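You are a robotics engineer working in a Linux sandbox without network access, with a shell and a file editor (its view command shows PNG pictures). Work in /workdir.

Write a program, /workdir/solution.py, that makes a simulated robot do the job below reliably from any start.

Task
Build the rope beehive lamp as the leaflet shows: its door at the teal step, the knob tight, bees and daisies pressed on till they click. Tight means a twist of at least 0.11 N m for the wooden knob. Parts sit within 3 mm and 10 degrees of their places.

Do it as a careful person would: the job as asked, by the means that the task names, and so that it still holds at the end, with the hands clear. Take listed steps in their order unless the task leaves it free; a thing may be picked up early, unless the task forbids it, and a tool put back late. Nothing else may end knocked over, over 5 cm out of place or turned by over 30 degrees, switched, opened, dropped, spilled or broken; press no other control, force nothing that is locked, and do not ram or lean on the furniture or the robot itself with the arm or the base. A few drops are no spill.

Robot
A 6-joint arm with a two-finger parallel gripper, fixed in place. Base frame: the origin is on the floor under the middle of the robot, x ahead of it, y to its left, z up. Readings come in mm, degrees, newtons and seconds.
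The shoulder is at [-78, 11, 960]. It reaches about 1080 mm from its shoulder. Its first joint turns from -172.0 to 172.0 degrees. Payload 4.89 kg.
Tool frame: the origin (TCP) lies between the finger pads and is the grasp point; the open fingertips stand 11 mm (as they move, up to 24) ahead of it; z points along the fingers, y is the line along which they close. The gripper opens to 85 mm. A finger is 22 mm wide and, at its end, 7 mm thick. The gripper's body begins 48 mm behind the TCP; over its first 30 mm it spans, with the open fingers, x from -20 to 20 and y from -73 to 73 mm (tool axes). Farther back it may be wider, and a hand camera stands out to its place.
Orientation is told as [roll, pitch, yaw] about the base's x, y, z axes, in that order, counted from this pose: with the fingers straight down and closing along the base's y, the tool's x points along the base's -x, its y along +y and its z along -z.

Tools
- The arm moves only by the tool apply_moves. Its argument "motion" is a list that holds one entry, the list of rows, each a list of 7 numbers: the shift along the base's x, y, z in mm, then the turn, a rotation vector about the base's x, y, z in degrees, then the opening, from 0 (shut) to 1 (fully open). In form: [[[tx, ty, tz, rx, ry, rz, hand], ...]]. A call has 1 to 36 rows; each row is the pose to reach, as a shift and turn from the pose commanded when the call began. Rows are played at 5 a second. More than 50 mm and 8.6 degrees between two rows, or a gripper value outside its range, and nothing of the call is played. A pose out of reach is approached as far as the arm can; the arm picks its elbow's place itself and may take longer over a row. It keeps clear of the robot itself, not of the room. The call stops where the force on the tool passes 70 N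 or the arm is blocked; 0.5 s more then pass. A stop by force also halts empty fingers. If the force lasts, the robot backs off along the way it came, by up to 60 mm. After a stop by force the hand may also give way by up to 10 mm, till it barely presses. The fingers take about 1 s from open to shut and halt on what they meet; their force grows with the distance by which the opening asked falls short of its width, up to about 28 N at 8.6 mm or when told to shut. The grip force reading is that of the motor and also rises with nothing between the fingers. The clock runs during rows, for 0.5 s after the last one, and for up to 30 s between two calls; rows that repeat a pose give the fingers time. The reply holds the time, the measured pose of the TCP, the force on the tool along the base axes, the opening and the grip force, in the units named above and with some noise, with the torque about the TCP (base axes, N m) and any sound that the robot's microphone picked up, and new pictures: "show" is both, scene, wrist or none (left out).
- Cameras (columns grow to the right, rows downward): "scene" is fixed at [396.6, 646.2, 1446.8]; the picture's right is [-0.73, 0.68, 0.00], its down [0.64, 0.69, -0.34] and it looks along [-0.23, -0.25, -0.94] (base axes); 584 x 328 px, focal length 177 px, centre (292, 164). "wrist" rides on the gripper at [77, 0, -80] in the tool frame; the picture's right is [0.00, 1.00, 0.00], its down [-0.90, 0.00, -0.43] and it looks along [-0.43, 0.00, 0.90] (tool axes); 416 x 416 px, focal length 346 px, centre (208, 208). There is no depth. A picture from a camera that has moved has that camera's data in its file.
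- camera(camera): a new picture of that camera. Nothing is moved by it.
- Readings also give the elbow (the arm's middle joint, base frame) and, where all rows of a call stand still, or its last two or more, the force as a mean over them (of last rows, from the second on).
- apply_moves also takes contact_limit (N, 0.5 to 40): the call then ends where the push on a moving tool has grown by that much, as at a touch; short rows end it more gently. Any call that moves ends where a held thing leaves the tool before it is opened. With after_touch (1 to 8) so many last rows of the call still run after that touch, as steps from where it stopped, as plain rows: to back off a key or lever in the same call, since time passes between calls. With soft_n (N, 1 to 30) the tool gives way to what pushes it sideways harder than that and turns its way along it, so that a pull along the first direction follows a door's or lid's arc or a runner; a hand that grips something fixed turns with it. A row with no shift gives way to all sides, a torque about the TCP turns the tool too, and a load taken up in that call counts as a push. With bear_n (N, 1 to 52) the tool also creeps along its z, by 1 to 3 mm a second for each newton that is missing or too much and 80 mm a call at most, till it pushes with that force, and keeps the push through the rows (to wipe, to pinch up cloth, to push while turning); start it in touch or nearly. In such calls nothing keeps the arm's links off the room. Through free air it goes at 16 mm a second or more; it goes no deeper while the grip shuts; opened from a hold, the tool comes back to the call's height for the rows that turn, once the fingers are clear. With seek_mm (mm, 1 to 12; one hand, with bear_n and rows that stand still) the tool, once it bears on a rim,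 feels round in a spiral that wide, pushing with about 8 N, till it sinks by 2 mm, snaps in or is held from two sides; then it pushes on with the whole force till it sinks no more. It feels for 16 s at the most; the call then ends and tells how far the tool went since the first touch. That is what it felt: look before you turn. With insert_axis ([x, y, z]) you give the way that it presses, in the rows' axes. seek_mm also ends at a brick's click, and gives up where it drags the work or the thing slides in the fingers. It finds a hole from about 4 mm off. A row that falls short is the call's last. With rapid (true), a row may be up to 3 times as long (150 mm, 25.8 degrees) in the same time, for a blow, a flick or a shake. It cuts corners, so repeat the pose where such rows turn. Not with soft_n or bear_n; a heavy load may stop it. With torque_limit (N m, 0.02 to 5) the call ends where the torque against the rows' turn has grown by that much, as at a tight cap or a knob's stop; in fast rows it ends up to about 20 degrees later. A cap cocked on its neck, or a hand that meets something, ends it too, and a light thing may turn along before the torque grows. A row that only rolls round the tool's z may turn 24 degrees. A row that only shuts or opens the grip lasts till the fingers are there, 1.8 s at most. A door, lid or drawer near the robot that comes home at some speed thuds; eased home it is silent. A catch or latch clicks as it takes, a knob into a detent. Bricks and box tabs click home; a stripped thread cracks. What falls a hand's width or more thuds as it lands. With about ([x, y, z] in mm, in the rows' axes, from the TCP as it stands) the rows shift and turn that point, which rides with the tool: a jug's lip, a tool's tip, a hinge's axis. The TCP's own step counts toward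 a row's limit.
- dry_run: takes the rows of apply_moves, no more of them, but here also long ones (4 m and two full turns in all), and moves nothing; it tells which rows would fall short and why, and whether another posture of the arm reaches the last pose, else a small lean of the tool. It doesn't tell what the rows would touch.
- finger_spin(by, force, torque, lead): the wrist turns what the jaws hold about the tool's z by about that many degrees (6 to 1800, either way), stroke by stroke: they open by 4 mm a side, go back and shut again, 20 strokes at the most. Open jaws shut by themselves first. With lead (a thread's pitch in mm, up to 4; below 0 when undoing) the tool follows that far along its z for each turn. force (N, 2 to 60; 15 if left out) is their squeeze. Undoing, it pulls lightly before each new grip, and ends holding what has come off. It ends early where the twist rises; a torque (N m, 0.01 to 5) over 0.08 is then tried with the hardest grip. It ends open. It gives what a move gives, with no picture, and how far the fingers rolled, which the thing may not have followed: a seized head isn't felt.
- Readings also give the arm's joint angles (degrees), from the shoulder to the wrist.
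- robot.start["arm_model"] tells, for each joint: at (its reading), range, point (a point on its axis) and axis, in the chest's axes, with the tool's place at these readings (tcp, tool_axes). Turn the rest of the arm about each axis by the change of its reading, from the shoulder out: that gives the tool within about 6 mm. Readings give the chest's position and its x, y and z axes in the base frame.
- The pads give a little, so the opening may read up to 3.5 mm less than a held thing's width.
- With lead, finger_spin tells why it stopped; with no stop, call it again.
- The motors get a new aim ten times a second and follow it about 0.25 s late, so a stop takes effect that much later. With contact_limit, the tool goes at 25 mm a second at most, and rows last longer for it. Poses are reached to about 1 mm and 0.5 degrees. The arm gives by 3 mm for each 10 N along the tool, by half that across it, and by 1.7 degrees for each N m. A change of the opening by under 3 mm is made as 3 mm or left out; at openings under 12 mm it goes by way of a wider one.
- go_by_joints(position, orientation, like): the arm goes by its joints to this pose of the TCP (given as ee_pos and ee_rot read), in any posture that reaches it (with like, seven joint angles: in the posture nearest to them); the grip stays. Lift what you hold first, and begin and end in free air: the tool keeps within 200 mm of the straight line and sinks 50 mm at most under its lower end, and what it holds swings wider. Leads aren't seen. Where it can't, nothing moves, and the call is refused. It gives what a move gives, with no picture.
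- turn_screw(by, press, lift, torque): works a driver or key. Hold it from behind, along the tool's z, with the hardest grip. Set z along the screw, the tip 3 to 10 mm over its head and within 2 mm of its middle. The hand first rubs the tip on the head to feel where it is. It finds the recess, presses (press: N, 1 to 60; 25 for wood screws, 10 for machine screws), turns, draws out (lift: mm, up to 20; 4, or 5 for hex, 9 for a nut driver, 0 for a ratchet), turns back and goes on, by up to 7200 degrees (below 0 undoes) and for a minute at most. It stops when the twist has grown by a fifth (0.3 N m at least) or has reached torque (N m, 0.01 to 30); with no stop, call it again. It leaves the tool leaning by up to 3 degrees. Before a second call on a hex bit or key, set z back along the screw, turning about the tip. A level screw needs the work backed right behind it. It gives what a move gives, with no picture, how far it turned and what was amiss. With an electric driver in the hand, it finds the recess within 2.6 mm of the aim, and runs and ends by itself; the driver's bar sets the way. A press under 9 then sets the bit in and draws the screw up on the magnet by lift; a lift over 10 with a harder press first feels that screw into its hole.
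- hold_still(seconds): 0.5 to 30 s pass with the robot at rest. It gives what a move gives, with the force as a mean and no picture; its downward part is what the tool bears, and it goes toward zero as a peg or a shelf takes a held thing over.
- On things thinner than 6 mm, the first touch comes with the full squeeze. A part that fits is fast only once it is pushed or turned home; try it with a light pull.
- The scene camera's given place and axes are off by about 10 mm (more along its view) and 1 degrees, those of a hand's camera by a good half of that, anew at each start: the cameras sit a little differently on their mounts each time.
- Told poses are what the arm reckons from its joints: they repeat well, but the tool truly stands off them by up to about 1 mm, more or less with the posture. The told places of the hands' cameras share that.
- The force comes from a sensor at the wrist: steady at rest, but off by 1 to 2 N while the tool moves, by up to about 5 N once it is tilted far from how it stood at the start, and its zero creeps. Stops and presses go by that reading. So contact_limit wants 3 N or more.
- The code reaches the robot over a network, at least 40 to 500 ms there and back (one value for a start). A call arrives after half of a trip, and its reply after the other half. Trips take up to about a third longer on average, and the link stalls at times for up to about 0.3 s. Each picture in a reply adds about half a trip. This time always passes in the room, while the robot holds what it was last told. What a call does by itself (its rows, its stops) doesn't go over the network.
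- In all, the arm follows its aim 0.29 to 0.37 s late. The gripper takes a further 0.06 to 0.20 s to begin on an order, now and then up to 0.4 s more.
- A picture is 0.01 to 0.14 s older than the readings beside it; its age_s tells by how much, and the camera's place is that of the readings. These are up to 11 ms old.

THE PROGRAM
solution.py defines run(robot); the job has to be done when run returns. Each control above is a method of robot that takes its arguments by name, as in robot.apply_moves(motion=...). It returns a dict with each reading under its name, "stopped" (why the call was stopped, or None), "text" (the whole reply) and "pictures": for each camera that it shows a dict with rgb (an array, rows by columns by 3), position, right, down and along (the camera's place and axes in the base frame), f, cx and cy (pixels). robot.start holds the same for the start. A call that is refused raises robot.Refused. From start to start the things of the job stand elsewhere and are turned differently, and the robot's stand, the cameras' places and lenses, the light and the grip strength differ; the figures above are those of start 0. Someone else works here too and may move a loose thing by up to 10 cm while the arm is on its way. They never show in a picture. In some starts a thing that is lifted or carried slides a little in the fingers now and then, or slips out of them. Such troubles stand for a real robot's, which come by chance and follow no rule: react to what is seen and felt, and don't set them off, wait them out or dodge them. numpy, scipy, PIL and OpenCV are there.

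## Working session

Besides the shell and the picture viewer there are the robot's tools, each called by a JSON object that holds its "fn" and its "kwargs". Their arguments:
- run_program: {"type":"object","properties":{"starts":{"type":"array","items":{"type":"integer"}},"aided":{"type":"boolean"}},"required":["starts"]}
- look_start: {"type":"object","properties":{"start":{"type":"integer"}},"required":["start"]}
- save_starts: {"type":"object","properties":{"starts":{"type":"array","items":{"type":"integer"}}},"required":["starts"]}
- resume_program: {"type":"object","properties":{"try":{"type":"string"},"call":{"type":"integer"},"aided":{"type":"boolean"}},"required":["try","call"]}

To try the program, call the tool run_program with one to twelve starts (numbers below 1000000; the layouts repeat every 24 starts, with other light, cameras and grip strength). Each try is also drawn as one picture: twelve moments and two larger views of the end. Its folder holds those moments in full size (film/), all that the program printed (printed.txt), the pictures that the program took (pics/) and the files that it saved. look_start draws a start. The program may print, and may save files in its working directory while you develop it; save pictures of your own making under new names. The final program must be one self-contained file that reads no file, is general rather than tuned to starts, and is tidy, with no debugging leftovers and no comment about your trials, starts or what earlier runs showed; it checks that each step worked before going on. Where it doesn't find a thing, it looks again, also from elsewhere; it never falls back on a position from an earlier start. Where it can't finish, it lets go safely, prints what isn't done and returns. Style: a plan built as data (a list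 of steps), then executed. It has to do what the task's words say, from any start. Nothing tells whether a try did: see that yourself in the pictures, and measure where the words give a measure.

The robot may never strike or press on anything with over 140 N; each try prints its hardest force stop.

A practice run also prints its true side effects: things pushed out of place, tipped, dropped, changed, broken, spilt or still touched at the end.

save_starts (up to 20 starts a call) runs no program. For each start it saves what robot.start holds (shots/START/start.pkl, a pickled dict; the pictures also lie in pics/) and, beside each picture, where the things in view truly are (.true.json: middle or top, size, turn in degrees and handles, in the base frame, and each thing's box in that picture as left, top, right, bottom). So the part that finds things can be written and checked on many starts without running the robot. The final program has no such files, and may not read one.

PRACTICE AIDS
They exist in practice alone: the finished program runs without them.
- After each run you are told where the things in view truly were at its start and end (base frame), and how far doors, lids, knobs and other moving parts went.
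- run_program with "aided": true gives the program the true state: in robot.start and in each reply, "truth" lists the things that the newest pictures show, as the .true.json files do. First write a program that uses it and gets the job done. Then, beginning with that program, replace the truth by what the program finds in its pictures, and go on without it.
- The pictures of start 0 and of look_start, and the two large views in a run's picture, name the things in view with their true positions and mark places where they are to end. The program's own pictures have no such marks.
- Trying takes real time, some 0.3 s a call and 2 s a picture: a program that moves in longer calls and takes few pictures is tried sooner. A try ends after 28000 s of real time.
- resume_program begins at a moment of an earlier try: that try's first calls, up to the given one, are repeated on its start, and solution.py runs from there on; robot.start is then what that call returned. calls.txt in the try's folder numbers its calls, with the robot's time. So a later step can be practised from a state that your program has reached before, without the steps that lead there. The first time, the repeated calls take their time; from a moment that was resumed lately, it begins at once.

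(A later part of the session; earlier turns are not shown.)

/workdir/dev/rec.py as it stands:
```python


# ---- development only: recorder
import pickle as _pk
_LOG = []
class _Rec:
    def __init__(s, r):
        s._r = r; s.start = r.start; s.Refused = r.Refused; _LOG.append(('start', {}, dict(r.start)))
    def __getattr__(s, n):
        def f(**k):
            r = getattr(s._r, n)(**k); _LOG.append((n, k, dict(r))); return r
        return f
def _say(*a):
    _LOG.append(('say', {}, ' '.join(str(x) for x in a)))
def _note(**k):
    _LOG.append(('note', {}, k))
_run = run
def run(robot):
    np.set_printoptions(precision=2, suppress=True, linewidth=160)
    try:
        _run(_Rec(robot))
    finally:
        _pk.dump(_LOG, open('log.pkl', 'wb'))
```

View /workdir/m.png

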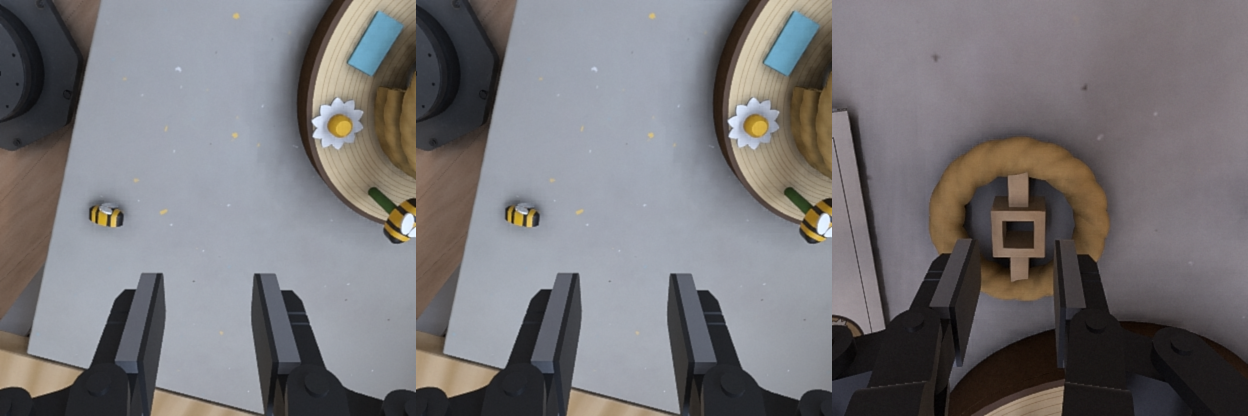

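```bash
cd /workdir && wc -l src/*.py dev/*.py build.sh && cat src/a_kit.py && cat build.sh
```

```text
  157 src/a_kit.py
  231 src/b_fit.py
  153 src/c_find.py
  155 src/d_arm.py
  528 src/e_job.py
   29 dev/base0.py
   14 dev/e1.py
   24 dev/e2.py
   71 dev/e3.py
   28 dev/e4.py
   27 dev/g1.py
   29 dev/g2.py
   32 dev/g3.py
   22 dev/g4.py
   38 dev/lib.py
   23 dev/rec.py
    5 dev/show.py
   11 dev/slips.py
   11 dev/sum.py
   14 dev/t1.py
   21 dev/t10.py
    9 dev/t11.py
   10 dev/t12.py
   11 dev/t13.py
   18 dev/t14.py
   27 dev/t2.py
   13 dev/t3.py
   15 dev/t4.py
   17 dev/t5.py
   13 dev/t6.py
    4 dev/t7.py
   25 dev/t8.py
   13 dev/t9.py
   17 dev/x1.py
   40 dev/x2.py
    2 build.sh
 1857 total
"""Builds the rope beehive lamp as its leaflet shows.

Lengths are in mm, angles in degrees. A pose is a 4x4 matrix. A part's frame lies in the middle of
its underside. The base's frame lies at the foot of the post, with the teal step towards -y.
"""
from dataclasses import dataclass

import cv2
import numpy as np
from scipy.optimize import least_squares
from scipy.spatial.transform import Rotation


# ---------------------------------------------------------------- the kit and the plan

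BASE_RADIUS, BASE_HEIGHT, WOOD_RADIUS = 108.0, 32.0, 103.9
STEP_Y, STEP_HALF, STEP_HEIGHT = -76.0, (17.0, 10.0), 2.9
POST_HEIGHT, STUD_HEIGHT = 107.0, 117.0
SOCKET_RADIUS, SOCKET_DEPTH = 14.3, 5.0
PIN_HEIGHT = 6.5
COIL_HEIGHT, ROPE_RADIUS, HUB_HALF, HOLE_HALF = 15.5, 8.0, 11.0, 6.45
SOCKETS = [(0.0, 30.0), (0.0, -30.0)]
PEGS = [(-53.56, -68.56), (53.56, -68.56)]
STEMS = [(-86.15, -12.11, 30.0), (86.15, -12.11, 45.0), (66.65, 55.92, 70.0)]
KNOB_TORQUE, THREAD_PITCH = 0.11, 1.0


@dataclass(frozen=True)
class Kind:
    """A kind of part, and how the fingers take it."""
    name: str
    family: str
    radius: float
    height: float
    width: float        # between the pads
    tips: float         # height of the fingertips over the part's underside
    gape: float         # opening on the way down
    squeeze: float      # opening asked for to grip it
    symmetry: int       # like positions in one turn; 0 for a round part


LIGHT = Kind("tea light", "light", 14, 32, 28, 9.5, 44, 25.5, 0)
DAISY = Kind("daisy", "daisy", 19, 15, 15, 5.0, 30, 0, 10)
BEE = Kind("bee", "bee", 16, 15, 19, 3.0, 32, 0, 1)
KNOB = Kind("knob", "knob", 14, 27, 28, 5.0, 44, 0, 0)
DOOR = Kind("door coil", "coil", 62, 16, 22, 7.0, 34, 0, 1)
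WIDE = Kind("wide coil", "coil", 60, 16, 22, 6.0, 34, 0, 2)
BROAD = Kind("broad coil", "coil", 55, 16, 22, 5.0, 34, 0, 2)
MIDDLE = Kind("middle coil", "coil", 48, 16, 22, 5.0, 32, 0, 2)
NARROW = Kind("narrow coil", "coil", 39, 16, 22, 7.0, 26.5, 0, 2)
TOP = Kind("top coil", "coil", 29, 16, 57, 3.5, 72, 54, 2)
COILS = [DOOR, DOOR, WIDE, BROAD, MIDDLE, NARROW, TOP]


@dataclass(frozen=True)
class Step:
    """One part, the way it is fitted, and its seat in the base's frame."""
    name: str
    kind: Kind
    action: str
    seat: tuple


PLAN = [
    Step("rear tea light", LIGHT, "set_in", (*SOCKETS[0], -SOCKET_DEPTH)),
    Step("front tea light", LIGHT, "set_in", (*SOCKETS[1], -SOCKET_DEPTH)),
    Step("left daisy", DAISY, "press_on", (*PEGS[0], 0.0)),
    Step("right daisy", DAISY, "press_on", (*PEGS[1], 0.0)),
    *[Step(f"{kind.name} (layer {n + 1})", kind, "set_in", (0.0, 0.0, n * COIL_HEIGHT))
      for n, kind in enumerate(COILS)],
    Step("knob", KNOB, "screw_on", (0.0, 0.0, len(COILS) * COIL_HEIGHT)),
    Step("bee on the short stem", BEE, "press_on", STEMS[0]),
    Step("bee on the middle stem", BEE, "press_on", STEMS[1]),
    Step("bee on the tall stem", BEE, "press_on", STEMS[2]),
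]


class Trouble(Exception):
    """Something did not go as planned."""


# ---------------------------------------------------------------- geometry

def pose(position=(0, 0, 0), turn=(0, 0, 0)):
    """The pose with this origin and this rotation vector."""
    result = np.eye(4)
    result[:3, :3] = Rotation.from_rotvec(np.asarray(turn, float), degrees=True).as_matrix()
    result[:3, 3] = position
    return result


def flat(position, yaw=0.0):
    return pose(position, (0, 0, yaw))


def raised(frame, height):
    return pose((0, 0, height)) @ frame


def inv(frame):
    return np.linalg.inv(frame)


def carry(frame, points):
    return np.asarray(points, float) @ frame[:3, :3].T + frame[:3, 3]


def turn_of(frame):
    return Rotation.from_matrix(frame[:3, :3]).as_rotvec(degrees=True)


def yaw_of(frame):
    return np.degrees(np.arctan2(frame[1, 0], frame[0, 0]))


def tilt_of(frame):
    return np.degrees(np.arccos(np.clip(abs(frame[2, 2]), 0, 1)))


def wrap(angle, period=360.0):
    return (angle + period / 2) % period - period / 2


def bearing(vector):
    return np.degrees(np.arctan2(vector[1], vector[0]))


def towards(angle):
    return np.array([np.cos(np.radians(angle)), np.sin(np.radians(angle)), 0.0])


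def gap(a, b):
    """The level distance between the origins of two poses."""
    return np.linalg.norm(a[:2, 3] - b[:2, 3])


def hand(position, heading, lean=0.0):
    """A tool pose, fingers down. The camera looks towards `heading`; `lean` swings the tips that way."""
    return flat(position, heading) @ pose(turn=(0, 180 - lean, 0))


def circle(radius, z=0.0, centre=(0, 0), count=32):
    angles = np.arange(count) * 2 * np.pi / count
    return np.stack([centre[0] + radius * np.cos(angles), centre[1] + radius * np.sin(angles),
                     np.full(count, float(z))], 1)


def oblong(half_x, half_y, z, centre=(0, 0)):
    return np.array([(centre[0] + i * half_x, centre[1] + j * half_y, z)
                     for i, j in ((-1, -1), (1, -1), (1, 1), (-1, 1))], float)


def turned(profile, centre=(0, 0)):
    """Points on the round body with this (radius, height) profile."""
    return np.vstack([circle(radius, z, centre) for radius, z in profile])


#!/bin/sh
cd /workdir; for f in src/*.py $1 dev/rec.py; do cat $f; echo; echo; done > solution.py; python3 -c "import solution"
```

```bash
cd /workdir && cat src/b_fit.py
```

```text
# ---------------------------------------------------------------- outlines of the parts

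BRIGHT, DARK = (0.33, 0.33, 0.33), (-0.33, -0.33, -0.33)
YELLOW, TEAL, GREEN = (0.5, 0.5, -1.0), (-0.5, 0.0, 0.5), (-1.0, 1.0, 0.0)
RED, NOT_RED, BLUE, NOT_BLUE = (1.0, 0, 0), (-1.0, 0, 0), (0, 0, 1.0), (0, 0, -1.0)


@dataclass
class Outline:
    """An edge in the picture: a level loop, or the silhouette of a convex solid."""
    points: np.ndarray
    colour: tuple       # the mix of red, green and blue that is higher inside than outside; None for any change
    count: int
    solid: bool = False
    depth: float = 0.0  # of the wall under a loop, whose foot is the edge on the camera's side


def petals(z):
    return np.where(np.arange(20)[:, None] % 2, circle(14.6, z, count=20), circle(19.2, z, count=20))


def wing(side):
    return carry(flat((-1.1, 4.86 * side, 14.9), -27 * side), circle(1) * (7.55, 3.6, 0))


BEE_BODY = turned([(1, 0), (1, 9.9), (0.8, 12.4), (0.47, 14)]) * (15.9, 8.35, 1)
KNOB_BODY = turned([(11, 0), (14, 4), (14, 16.3), (9.9, 24.3), (4.7, 27)])
OUTLINES = {
    "light": [Outline(turned([(2.4, 19.2), (3.9, 24), (0.8, 32.2)]), YELLOW, 40, True),
              Outline(circle(14.05, 19.2), BRIGHT, 40)],
    "daisy": [Outline(turned([(7.45, 3.2), (7.45, 11.4), (5.1, 14.9)]), YELLOW, 60, True),
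              Outline(petals(3.2), BLUE, 60)],
    "bee": [Outline(BEE_BODY, NOT_BLUE, 50, True), Outline(wing(1), BLUE, 30), Outline(wing(-1), BLUE, 30)],
    "knob": [Outline(KNOB_BODY, (0.2, -0.4, -0.6), 80, True)],
    "coil": [Outline(oblong(HUB_HALF, HUB_HALF, COIL_HEIGHT), RED, 48),
             Outline(oblong(HOLE_HALF, HOLE_HALF, COIL_HEIGHT), NOT_RED, 40)],
}


def close_outlines(kind):
    """The outlines of a part in the fingers, whose shade may turn any contrast round."""
    first, *others = OUTLINES[kind.family]
    if kind is LIGHT:
        body = turned([(12.5, 0), (14, 1.5), (14, 18.7), (13.3, 20)])
        return [first, Outline(circle(13.3, 20), None, 30), Outline(body, None, 60, True)]
    if kind is DAISY:
        return [first, Outline(circle(5.1, 14.9), None, 24), Outline(petals(3.2), None, 100, depth=3.0)]
    outlines = [Outline(outline.points, None, outline.count, outline.solid) for outline in (first, *others)]
    if kind.family == "coil":
        angles = np.radians(np.arange(-60, 61, 20))
        ring = turned(zip(kind.radius - ROPE_RADIUS * (1 - np.cos(angles)), ROPE_RADIUS * (1 + np.sin(angles))))
        outlines.append(Outline(ring, None, 60, True))
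    return outlines


BASE_OUTLINES = [
    Outline(circle(WOOD_RADIUS, count=120), BRIGHT, 160),
    Outline(oblong(*STEP_HALF, STEP_HEIGHT, (0, STEP_Y)), TEAL, 48),
    *[Outline(turned([(3.9, 0), (3.9, z)], (x, y)), GREEN, 24, True) for x, y, z in STEMS],
]
SOCKET_OUTLINES = [Outline(circle(SOCKET_RADIUS, 0, centre), DARK, 36) for centre in SOCKETS]
PEG_OUTLINES = [Outline(turned([(1.85, 0), (1.85, 4.5), (0.6, PIN_HEIGHT)], centre), NOT_BLUE, 16, True)
                for centre in PEGS]


# ---------------------------------------------------------------- pictures

def tip_reach(opening):
    """How far the fingertips stand ahead of the TCP at this opening."""
    return 11 + 0.93 * (np.sqrt(57.15 ** 2 - (opening / 2 - 4.9) ** 2) - 43.0)


def finger_blocks(opening):
    """The pads and links of both fingers as boxes (low corner, high corner) in the tool's frame."""
    tip, inner = tip_reach(opening), opening / 2
    one = [((-11, inner, tip - 38), (11, inner + 8, tip)),
           ((-14, inner + 3, tip - 42), (14, inner + 20, tip - 20)),
           ((-20, inner + 3, tip - 62), (20, inner + 32, tip - 40))]
    other = [((low[0], -high[1], low[2]), (high[0], -low[1], high[2])) for low, high in one]
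    return np.array(one + other, float)


def camera_of(picture):
    axes = np.stack([picture["right"], picture["down"], picture["along"]], 1)
    return pose(picture["position"], Rotation.from_matrix(axes).as_rotvec(degrees=True))


class View:
    """A picture with the pose of its camera; for the hand camera, also the tool's."""

    def __init__(self, picture, tool=None, mount=None, opening=None):
        self.rgb = np.asarray(picture["rgb"], np.float32)
        self.focal = picture["f"]
        self.centre = np.array([picture["cx"], picture["cy"]]) - 0.5
        self.size = np.array(self.rgb.shape[1::-1])
        self.tool = tool
        self.camera = camera_of(picture) if tool is None else tool @ mount
        self.mask = np.zeros(self.rgb.shape[:2], np.uint8)
        for low, high in finger_blocks(opening) if tool is not None else ():
            corners = [oblong(*(high - low)[:2] / 2, z, (high + low)[:2] / 2) for z in (low[2], high[2])]
            self.hide(carry(tool, np.vstack(corners)))

    def project(self, points):
        local = carry(inv(self.camera), points)
        return self.centre + self.focal * local[..., :2] / np.maximum(local[..., 2:], 1.0)

    def on_level(self, pixels, z):
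        """Where the rays of these pixels meet the height z."""
        slopes = (np.asarray(pixels, float) - self.centre) / self.focal
        rays = np.concatenate([slopes, np.ones_like(slopes[..., :1])], -1) @ self.camera[:3, :3].T
        return self.camera[:3, 3] + rays * (z - self.camera[2, 3]) / np.minimum(rays[..., 2:], -1e-3)

    def hide(self, points):
        """Marks what lies behind the convex body with these corners as unseen."""
        hull = cv2.convexHull(np.clip(self.project(points), -5000, 5000).round().astype(np.int32))
        cv2.fillConvexPoly(self.mask, hull, 1)

    def sees(self, pixels, margin=3):
        inside = ((pixels >= margin) & (pixels < self.size - 1 - margin)).all(-1)
        at = np.clip(pixels, 0, self.size - 1).round().astype(int)
        return inside & (self.mask[at[..., 1], at[..., 0]] == 0)

    def sample(self, pixels, method=cv2.INTER_LINEAR):
        grid = np.asarray(pixels, np.float32).reshape(-1, pixels.shape[-2], 2)
        colours = cv2.remap(self.rgb, grid, None, method, borderMode=cv2.BORDER_REPLICATE)
        return colours.reshape(*pixels.shape[:-1], 3)


def trace(view, outline, frame):
    """Points along an outline as this view sees it, with their pixels and outward normals."""
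    corners = outline.points
    pixels = view.project(carry(frame, corners))
    if outline.solid:
        order = cv2.convexHull(pixels.astype(np.float32), returnPoints=False)[:, 0]
        corners, pixels = corners[order], pixels[order]
    sides = np.roll(pixels, -1, 0) - pixels
    lengths = np.linalg.norm(sides, axis=1) + 1e-9
    ends = np.cumsum(lengths)
    along = (np.arange(outline.count) + 0.5) * ends[-1] / outline.count
    side = np.searchsorted(ends, along)
    back = ((ends[side] - along) / lengths[side])[:, None]
    points = corners[side] * back + np.roll(corners, -1, 0)[side] * (1 - back)
    sense = np.sign(np.sum(pixels[:, 0] * sides[:, 1] - pixels[:, 1] * sides[:, 0]))
    normals = sense * sides[side, ::-1] * (1, -1) / lengths[side, None]
    feet = points - (0, 0, outline.depth)
    tops, bottoms = view.project(carry(frame, points)), view.project(carry(frame, feet))
    facing = ((bottoms - tops) * normals).sum(1, keepdims=True) > 0
    return np.where(facing, feet, points), np.where(facing, bottoms, tops), normals


def find_edges(view, outlines, frame, reach):
    """Looks up to `reach` pixels across the outlines for their edges.

    Gives the outlines' points, the edges' pixels, the normals, and the number of points in view.
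    """
    offsets = np.arange(-reach - 1, reach + 1.01, 0.5)
    found, in_view = [], 0
    for outline in outlines:
        points, pixels, normals = trace(view, outline, frame)
        lines = pixels[:, None] + normals[:, None] * offsets[:, None]
        colours = view.sample(lines, cv2.INTER_CUBIC)
        changes = colours[:, :-2] - colours[:, 2:]
        falls = changes @ outline.colour if outline.colour else np.sqrt(np.mean(changes ** 2, -1))
        peak = (falls[:, 1:-1] * (1 - 0.4 * (offsets[2:-2] / reach) ** 2)).argmax(1) + 1
        before, fall, after = (falls[np.arange(len(peak)), peak + k] for k in (-1, 0, 1))
        shift = np.clip((before - after) / (2 * np.minimum(before - 2 * fall + after, -1e-6)), -1, 1)
        edges = pixels + normals * (offsets[peak + 1] + shift / 2)[:, None]
        seen = view.sees(pixels)
        keep = seen & (fall > max(5.0, 0.25 * np.percentile(fall, 75)))
        in_view += seen.sum()
        found.append((points[keep], edges[keep], normals[keep]))
    return (*(np.vstack(column) for column in zip(*found)), in_view)


ON_TABLE = (20, 20, 0.01, 0.01, 0.01, 20)


def fit(view, outlines, start, slack=ON_TABLE, reaches=(8, 5, 3, 2)):
    """Moves a pose till the outlines lie on the picture's edges.

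    `slack` tells how far it may be off, along and about its own axes. Gives the pose and the share
    of the outlines that was confirmed.
    """
    change, frame, share = np.zeros(6), start, 0.0
    stiffness = np.diag(1 / np.square(slack))
    for reach in reaches:
        points, edges, normals, in_view = find_edges(view, outlines, frame, reach)
        if len(points) < 12:
            return start, 0.0
        for _ in range(5):
            in_camera = inv(view.camera) @ frame
            local = carry(in_camera, points)
            slopes = local[:, :2] / local[:, 2:]
            misses = ((edges - view.centre - view.focal * slopes) * normals).sum(1)
            pull = np.c_[normals, -(normals * slopes).sum(1)] * view.focal / local[:, 2:] @ in_camera[:3, :3]
            jacobian = np.c_[pull, np.radians(np.cross(points, pull))]
            weighted = jacobian.T / (1 + (misses / (reach / 4)) ** 2)
            change += np.linalg.solve(weighted @ jacobian + stiffness, weighted @ misses - stiffness @ change)
            frame = start @ pose(change[:3], change[3:])
        share = (abs(misses) < 0.9).sum() / max(in_view, 40)
    return frame, share


def calibrate(views, mount, base):
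    """Finds how the hand camera truly sits on its mount, from several views of the bare base.

    Gives the camera's pose on the tool, the base's pose and the worst view's median miss in pixels.
    """
    outlines = BASE_OUTLINES + SOCKET_OUTLINES
    sightings = []
    for view in views:
        view.camera = view.tool @ mount
        frame, _ = fit(view, outlines, base, (30, 30, 30, 2, 2, 10), (20, 12, 8, 5, 3, 2))
        sightings.append(find_edges(view, outlines, frame, 2)[:3])

    def misses(values):
        result = []
        for view, (points, edges, normals) in zip(views, sightings):
            view.camera = view.tool @ mount @ pose(values[:3], values[3:6])
            pixels = view.project(carry(flat(values[6:9], values[9]), points))
            result.append(((pixels - edges) * normals).sum(1))
        return result

    guess = np.r_[np.zeros(6), base[:3, 3], yaw_of(base)]
    for scale in (5.0, 0.5):
        guess = least_squares(lambda values: np.concatenate(misses(values)), guess,
                              loss="soft_l1", f_scale=scale).x
    worst = max(np.median(abs(miss)) if len(miss) > 60 else np.inf for miss in misses(guess))
    return mount @ pose(guess[:3], guess[3:6]), flat(guess[6:9], guess[9]), worst
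```

```bash
cd /workdir && cat src/c_find.py && cat src/d_arm.py
```

```text
# ---------------------------------------------------------------- finding things

# Colours as multiples of the table's grey.
TABLE, SHADE, WHITE, BLACK = (1.0, 1.0, 1.0), (0.85, 0.85, 0.85), (1.35, 1.35, 1.35), (0.4, 0.38, 0.36)
GOLD, AMBER, WALNUT = (1.35, 1.1, 0.5), (0.9, 0.73, 0.48), (0.56, 0.42, 0.32)
ROPE, BEECH, SLICE, SKY = (1.0, 0.85, 0.58), (1.08, 0.98, 0.8), (1.35, 1.22, 0.92), (0.9, 1.15, 1.25)


@dataclass(eq=False)
class Part:
    kind: Kind
    frame: np.ndarray
    merit: float = 0.0


class Pattern:
    """Points on and round a thing, each with the colour that it shows."""

    def __init__(self, *patches):
        self.points = np.vstack([points for points, _ in patches]).astype(np.float32)
        self.colours = np.vstack([np.tile(colour, (len(points), 1)) for points, colour in patches]).astype(np.float32)

    def likeness(self, view, places, yaw):
        """How well the picture shows the thing at each of these places: 1 at best, 0 for a blank."""
        pixels = view.project(places[:, None] + carry(flat((0, 0, 0), yaw), self.points))
        seen = view.sees(pixels, 1)[..., None].astype(np.float32)
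        count = np.maximum(seen.sum(1, keepdims=True), 1)
        contrasts = []
        for colours in (view.sample(pixels), self.colours):
            relative = colours * count / np.maximum((colours * seen).sum(1, keepdims=True), 1e-3) - 1
            contrasts.append((relative - 0.6 * relative.mean(-1, keepdims=True)) * seen)
        shown, expected = contrasts
        scores = 2 * (shown * expected).sum((1, 2)) / ((shown ** 2 + expected ** 2).sum((1, 2)) + 1e-6)
        return np.where(seen.mean((1, 2)) > 0.8, scores, 0)

    def best(self, view, places, yaws):
        """The best likeness at each place, and the yaw that gives it."""
        scores = np.array([self.likeness(view, places, yaw) for yaw in yaws])
        return scores.max(0), np.asarray(yaws)[scores.argmax(0)]


def mirrored(points):
    return np.vstack([points, np.multiply(points, (1, -1, 1))])


def coil_pattern(kind):
    """A coil's ring, hub and spokes, with the table beside them."""
    middle = kind.radius - ROPE_RADIUS
    ring = np.vstack([circle(middle + side, ROPE_RADIUS, count=32) for side in (-5, 5)])
    door = (kind is DOOR) & (abs(ring[:, 0]) < 14) & (ring[:, 1] < 0)
    inside = circle(middle - 13, ROPE_RADIUS, count=32)
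    inside = inside[(abs(inside[:, 1]) > 9) & (middle > 30)]
    spoke = np.array([(x, 0, 15) for x in np.linspace(13, middle - ROPE_RADIUS, kind.radius // 7)])
    rim = np.vstack([oblong(8.8, 8.8, COIL_HEIGHT), circle(8.8, COIL_HEIGHT, count=4)])
    return Pattern((ring[~door], ROPE), (np.vstack([ring[door]] * 3), SHADE), (inside, SHADE),
                   (circle(middle + 13, ROPE_RADIUS, count=32), SHADE), (oblong(3.5, 3.5, 14), BLACK),
                   (np.vstack([rim, spoke, spoke * (-1, 1, 1)]), BEECH))


PATTERNS = {
    LIGHT: Pattern((circle(10.5, 19.5, count=16), WHITE), (circle(1.2, 24, count=4), AMBER),
                   (circle(20, 19.5, count=16), TABLE)),
    DAISY: Pattern((circle(3.5, 13, count=8), GOLD), (circle(13, 3, count=10), WHITE),
                   (circle(23, 3, count=16), TABLE)),
    KNOB: Pattern((circle(4, 18, count=6), WALNUT), (circle(10, 14, count=12), WALNUT),
                  (circle(24, 12, count=16), SHADE)),
    BEE: Pattern((mirrored([(3.5, 2.8, 15), (1, 4, 15), (-2, 5.3, 15), (-5, 6.5, 15)]), WHITE),
                 (mirrored([(-9.7, 1, 13), (-9.7, 3.5, 12), (9.2, 1, 13), (9.2, 4, 12)]), GOLD),
                 (mirrored([(-14, 1, 11), (13.5, 1, 11), (13, 3, 10), (6.2, 6, 12)]), BLACK),
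                 (circle(1, 8, count=12) * (22, 15, 1), TABLE)),
    **{kind: coil_pattern(kind) for kind in COILS},
}
ANY_COIL = Pattern((circle(3, 14, count=6), BLACK), (circle(9.3, COIL_HEIGHT, count=12), BEECH))
BASE_PATTERN = Pattern(
    (np.vstack([oblong(x, 4, STEP_HEIGHT, (0, STEP_Y)) for x in (3, 7, 11)]), SKY),
    (circle(96, count=32), SLICE), (oblong(27, 4, 0, (0, STEP_Y)), SLICE),
    (circle(72, count=24)[circle(72, count=24)[:, 1] > -60], SLICE), (circle(122, count=32), SHADE))


def grid(middle, half, pitch):
    """Places on a level square round a point."""
    steps = np.arange(-half, half + pitch / 2, pitch)
    return middle + np.stack(np.meshgrid(steps, steps, [0.0]), -1).reshape(-1, 3)


def peaks(places, scores, least, apart, count):
    """The indices of the best scores whose places lie apart from each other."""
    scores, chosen = scores.copy(), []
    while len(chosen) < count and len(scores) and scores.max() > least:
        chosen.append(scores.argmax())
        scores[np.linalg.norm(places - places[chosen[-1]], axis=1) < apart] = -1
    return chosen


def identify(view, kinds, place):
    """The part of one of these kinds that stands at about this place, or None."""
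    family = kinds[0].family
    yaws = {"coil": (0, 30, 60), "daisy": (0, 12, 24)}.get(family, (0,))
    if family == "bee":
        scores, yaws = PATTERNS[BEE].best(view, grid(place, 3, 1.5), np.arange(0, 360, 15))
        place, yaws = grid(place, 3, 1.5)[scores.argmax()], yaws[scores.argmax()] + np.array([0, 180])
    frame, share = max((fit(view, OUTLINES[family], flat(place, yaw), reaches=(5, 3, 2)) for yaw in yaws),
                       key=lambda result: result[1])
    yaws = yaw_of(frame) + np.arange(0, 360, 90 if family == "coil" else 360) if kinds[0].symmetry else [0.0]
    guesses = []
    for kind in kinds:
        (likeness,), (yaw,) = PATTERNS[kind].best(view, frame[None, :3, 3], yaws)
        guesses.append(Part(kind, flat(frame[:3, 3], yaw), likeness + share))
    best = max(guesses, key=lambda part: part.merit)
    return best if best.merit > 1.4 else None


def find_parts(view, level):
    """The parts that this view shows standing at this height."""
    height = view.camera[2, 3] - level
    places = grid(np.r_[view.camera[:2, 3], level], 1.15 * height, 3.0)
    pixels = view.project(places + (0, 0, 10))
    window = np.ones((int(32 * view.focal / height),) * 2)
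    busy = cv2.morphologyEx(cv2.blur(view.rgb[..., 2], (3, 3)), cv2.MORPH_GRADIENT, window)
    columns, rows = np.clip(pixels, 0, view.size - 1).astype(int).T
    places = places[view.sees(pixels, 8) & (busy[rows, columns] > 0.3 * view.rgb[rows, columns, 2])]
    searches = [(ANY_COIL, [0], COILS[1:]), (PATTERNS[BEE], range(0, 360, 60), [BEE])]
    searches += [(PATTERNS[kind], [0], [kind]) for kind in (LIGHT, DAISY, KNOB)]
    found = []
    for pattern, yaws, kinds in searches if len(places) else ():
        scores = pattern.best(view, places, yaws)[0]
        found += [identify(view, kinds, places[index]) for index in peaks(places, scores, 0.6, 15, 10)]
    return [part for part in found if part]


def find_base(view, levels):
    """Looks for the base by its teal step, with its top near one of these heights. Gives its pose or None."""
    teal = (view.rgb[..., 2] - view.rgb[..., 0]) / (view.rgb.sum(-1) + 60)
    spots = np.max([cv2.GaussianBlur(teal, (0, 0), size) - cv2.GaussianBlur(teal, (0, 0), 3 * size)
                    for size in (1.2, 3, 8)], 0)
    rows, columns = np.nonzero((spots == cv2.dilate(spots, np.ones((5, 5)))) & (view.mask == 0))
    pixels = np.c_[columns, rows].astype(float)
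    pixels = pixels[peaks(pixels, spots[rows, columns], 0.0, 6, 40)]
    steps = np.vstack([view.on_level(pixels, level) for level in levels])
    yaws = np.arange(0, 360, 8)
    places = np.vstack([steps - STEP_Y * towards(yaw + 90) for yaw in yaws])
    scores = np.concatenate([BASE_PATTERN.likeness(view, chunk, yaw)
                             for chunk, yaw in zip(np.split(places, len(yaws)), yaws)])
    slack = (30, 30, 30 if len(levels) > 1 else 0.01, 0.01, 0.01, 10)
    best, merit = None, 1.15
    for index in peaks(places, scores, 0.4, 30, 12):
        size = view.focal * BASE_RADIUS / np.linalg.norm(places[index] - view.camera[:3, 3])
        reaches = [reach for reach in (20, 12, 8, 5, 3, 2) if reach < max(4, size / 6)]
        base, share = fit(view, BASE_OUTLINES[:2], flat(places[index], yaws[index // len(steps)]), slack, reaches)
        likeness = BASE_PATTERN.likeness(view, base[None, :3, 3], yaw_of(base))[0]
        if share + likeness > merit:
            best, merit = flat(base[:3, 3], yaw_of(base)), share + likeness
    return best
# ---------------------------------------------------------------- the arm

FULL_OPENING = 85.0
PALM_DEPTH = 48.0


class Arm:
    """Moves the tool and remembers the last readings."""

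    def __init__(self, robot):
        self.robot = robot
        self.grip = 1.0
        self.sounds = ""
        self.dropped = False
        self.note(robot.start)
        self.aim = self.tool
        self.mount = inv(self.tool) @ camera_of(robot.start["pictures"]["wrist"])
        model = robot.start["arm_model"]
        points, axes = np.array(model["point"]), np.array(model["axis"])
        tcp, along = np.array(model["tcp"]), np.array(model["tool_axes"])[2]
        self.shoulder = np.array(robot.start["chest position"]) + points[0]
        self.hand_length = (tcp - points[5]) @ along
        self.wrist_length = abs((tcp - points[5]) @ axes[5])
        self.offset = abs((tcp - points[0]) @ axes[1])
        self.span = sum(np.linalg.norm(np.cross(points[b] - points[a], axes[1])) for a, b in ((1, 3), (3, 4)))
        self.roll_limit = model["range"][6][1] - 4

    def note(self, reply):
        self.reply = reply
        self.tool = pose(reply["ee_pos"]) @ pose(turn=Rotation.from_euler(
            "xyz", reply["ee_rot"], degrees=True).as_rotvec(degrees=True)) @ hand((0, 0, 0), 0)
        self.opening = reply["opening"]
        self.force = np.array(reply.get("mean force", reply["contact_force"]))
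        self.sounds += "".join(line for line in reply["text"].splitlines() if line.startswith("heard"))
        return reply

    def posture(self, tool):
        """The first joint's angle, the last joint's angle and the stretch left in the arm at a pose."""
        wrist = tool[:3, 3] - self.hand_length * tool[:3, 2] - self.shoulder
        swing = bearing(wrist) - np.degrees(np.arcsin(min(1, self.offset / np.hypot(*wrist[:2]))))
        outward = np.cross(tool[:3, 2], towards(swing + 90))
        outward /= np.linalg.norm(outward)
        wrist = wrist - self.wrist_length * outward
        roll = np.degrees(np.arctan2(tool[:3, 1] @ outward, -tool[:3, 0] @ outward))
        return swing, roll, self.span - np.hypot(wrist @ towards(swing), wrist[2])

    def reaches(self, tool, margin=10.0):
        _, roll, stretch = self.posture(tool)
        return stretch > margin and abs(roll) < self.roll_limit

    def within_reach(self, tool):
        """The pose itself, or the nearest one towards the robot that the arm is long enough for."""
        inward = -towards(bearing(tool[:3, 3] - self.shoulder))
        for _ in range(100):
            if self.posture(tool)[2] > 10:
                break
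            tool = pose(4 * inward) @ tool
        return tool

    def way(self, start, goal, pace):
        """Poses along the straight line, turning the way round that the last joint allows."""
        (swing_0, roll_0, _), (swing_1, roll_1, _) = self.posture(start), self.posture(goal)
        spin = wrap(swing_1 - swing_0) - (roll_1 - roll_0)
        rest = turn_of(flat((0, 0, 0), -spin) @ goal @ inv(start))
        shift = goal[:3, 3] - start[:3, 3]
        count = int(np.ceil(max(np.linalg.norm(shift) / pace, (abs(spin) + np.linalg.norm(rest)) / 8, 1)))
        poses = []
        for share in np.arange(1, count + 1) / count:
            step = flat((0, 0, 0), spin * share) @ pose(turn=rest * share) @ start
            step[:3, 3] = start[:3, 3] + shift * share
            poses.append(step)
        return poses

    def play(self, poses, **options):
        """Plays these poses as the rows of one call, and keeps track of the commanded pose."""
        rows = [[*(step[:3, 3] - self.aim[:3, 3]), *turn_of(step @ inv(self.aim)), self.grip]
                for step in poses]
        stopped = self.note(self.robot.apply_moves(motion=[np.array(rows).tolist()], **options))["stopped"]
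        self.aim = self.tool if stopped or "bear_n" in options else poses[-1]
        if stopped and "left the tool" in stopped:
            self.dropped = True
            raise Trouble("the part slipped out of the fingers")
        return stopped

    def move(self, *goals, pace=45.0):
        """Goes through free air by way of these poses and comes to rest at the last."""
        poses = []
        for goal in goals:
            poses += self.way(poses[-1] if poses else self.aim, goal, pace)
        while poses:
            count = 30
            while count > 1 and max(np.linalg.norm(turn_of(step @ inv(self.aim))) for step in poses[:count]) > 165:
                count -= 1
            rows, poses = poses[:count], poses[count:]
            stopped = self.play(rows if poses else rows + rows[-1:] * 2)
            if stopped:
                raise Trouble(f"a move was stopped: {stopped}")
        # The joints have some play, so a reading corrects the reckoned command only in part.
        miss = inv(self.aim) @ self.tool
        if np.linalg.norm(miss[:3, 3]) > 5:
            self.aim = self.tool
            raise Trouble("a move fell short")
        self.aim = self.aim @ pose(0.3 * miss[:3, 3], 0.3 * turn_of(miss))

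    def feel(self, goal, limit=4.0, pace=2.0):
        """Goes slowly to a pose; tells whether a touch ended the move."""
        poses = self.way(self.aim, goal, pace)
        while poses:
            rows, poses = poses[:33], poses[33:]
            if self.play(rows if poses else rows + rows[-1:] * 2, contact_limit=limit):
                return True
        return False

    def set_opening(self, opening):
        self.grip = float(np.clip(opening / FULL_OPENING, 0, 1))
        self.play([self.aim] * 3)

    def spin(self, **options):
        """Turns what the fingers hold; they end open."""
        reply = self.note(self.robot.finger_spin(**options))
        self.aim, self.grip = self.tool, self.opening / FULL_OPENING
        return reply

    def twist(self):
        """The torque about the upright axis, as a mean of readings at rest."""
        return np.mean([self.note(self.robot.hold_still(seconds=0.5))["wrist_torque"][2] for _ in range(3)])

    def look(self, camera="wrist"):
        picture = self.robot.camera(camera=camera)["pictures"][camera]
        return View(picture, self.tool, self.mount, self.opening) if camera == "wrist" else View(picture)

    def hand_points(self, opening):
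        """Points on the undersides of the fingers, the gripper's body and the camera, in the tool's frame."""
        span = 60 + 13 * opening / FULL_OPENING
        blocks = [*finger_blocks(opening),
                  ((-20, -span, -78), (20, span, -PALM_DEPTH)),
                  ((-40, -45, -150), (40, 45, -88)),
                  (self.mount[:3, 3] - (26, 28, 40), self.mount[:3, 3] + (26, 28, 12))]
        return np.array([(x, y, high[2]) for low, high in blocks
                         for x in np.linspace(low[0], high[0], int((high[0] - low[0]) / 8) + 2)
                         for y in np.linspace(low[1], high[1], int((high[1] - low[1]) / 8) + 2)])


def clearance(points, pillars):
    """The least distance from these points to upright cylinders, given as (x, y, radius, top)."""
    beside = np.linalg.norm(points[:, None, :2] - pillars[:, :2], axis=2) - pillars[:, 2]
    return np.maximum(beside, points[:, 2:] - pillars[:, 3]).min()


def lift_needed(points, pillars, margin):
    """How far these points must rise to pass over the cylinders."""
    beside = np.linalg.norm(points[:, None, :2] - pillars[:, :2], axis=2) - pillars[:, 2]
    return np.where(beside < margin, pillars[:, 3] + margin - points[:, 2:], 0).max()
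```

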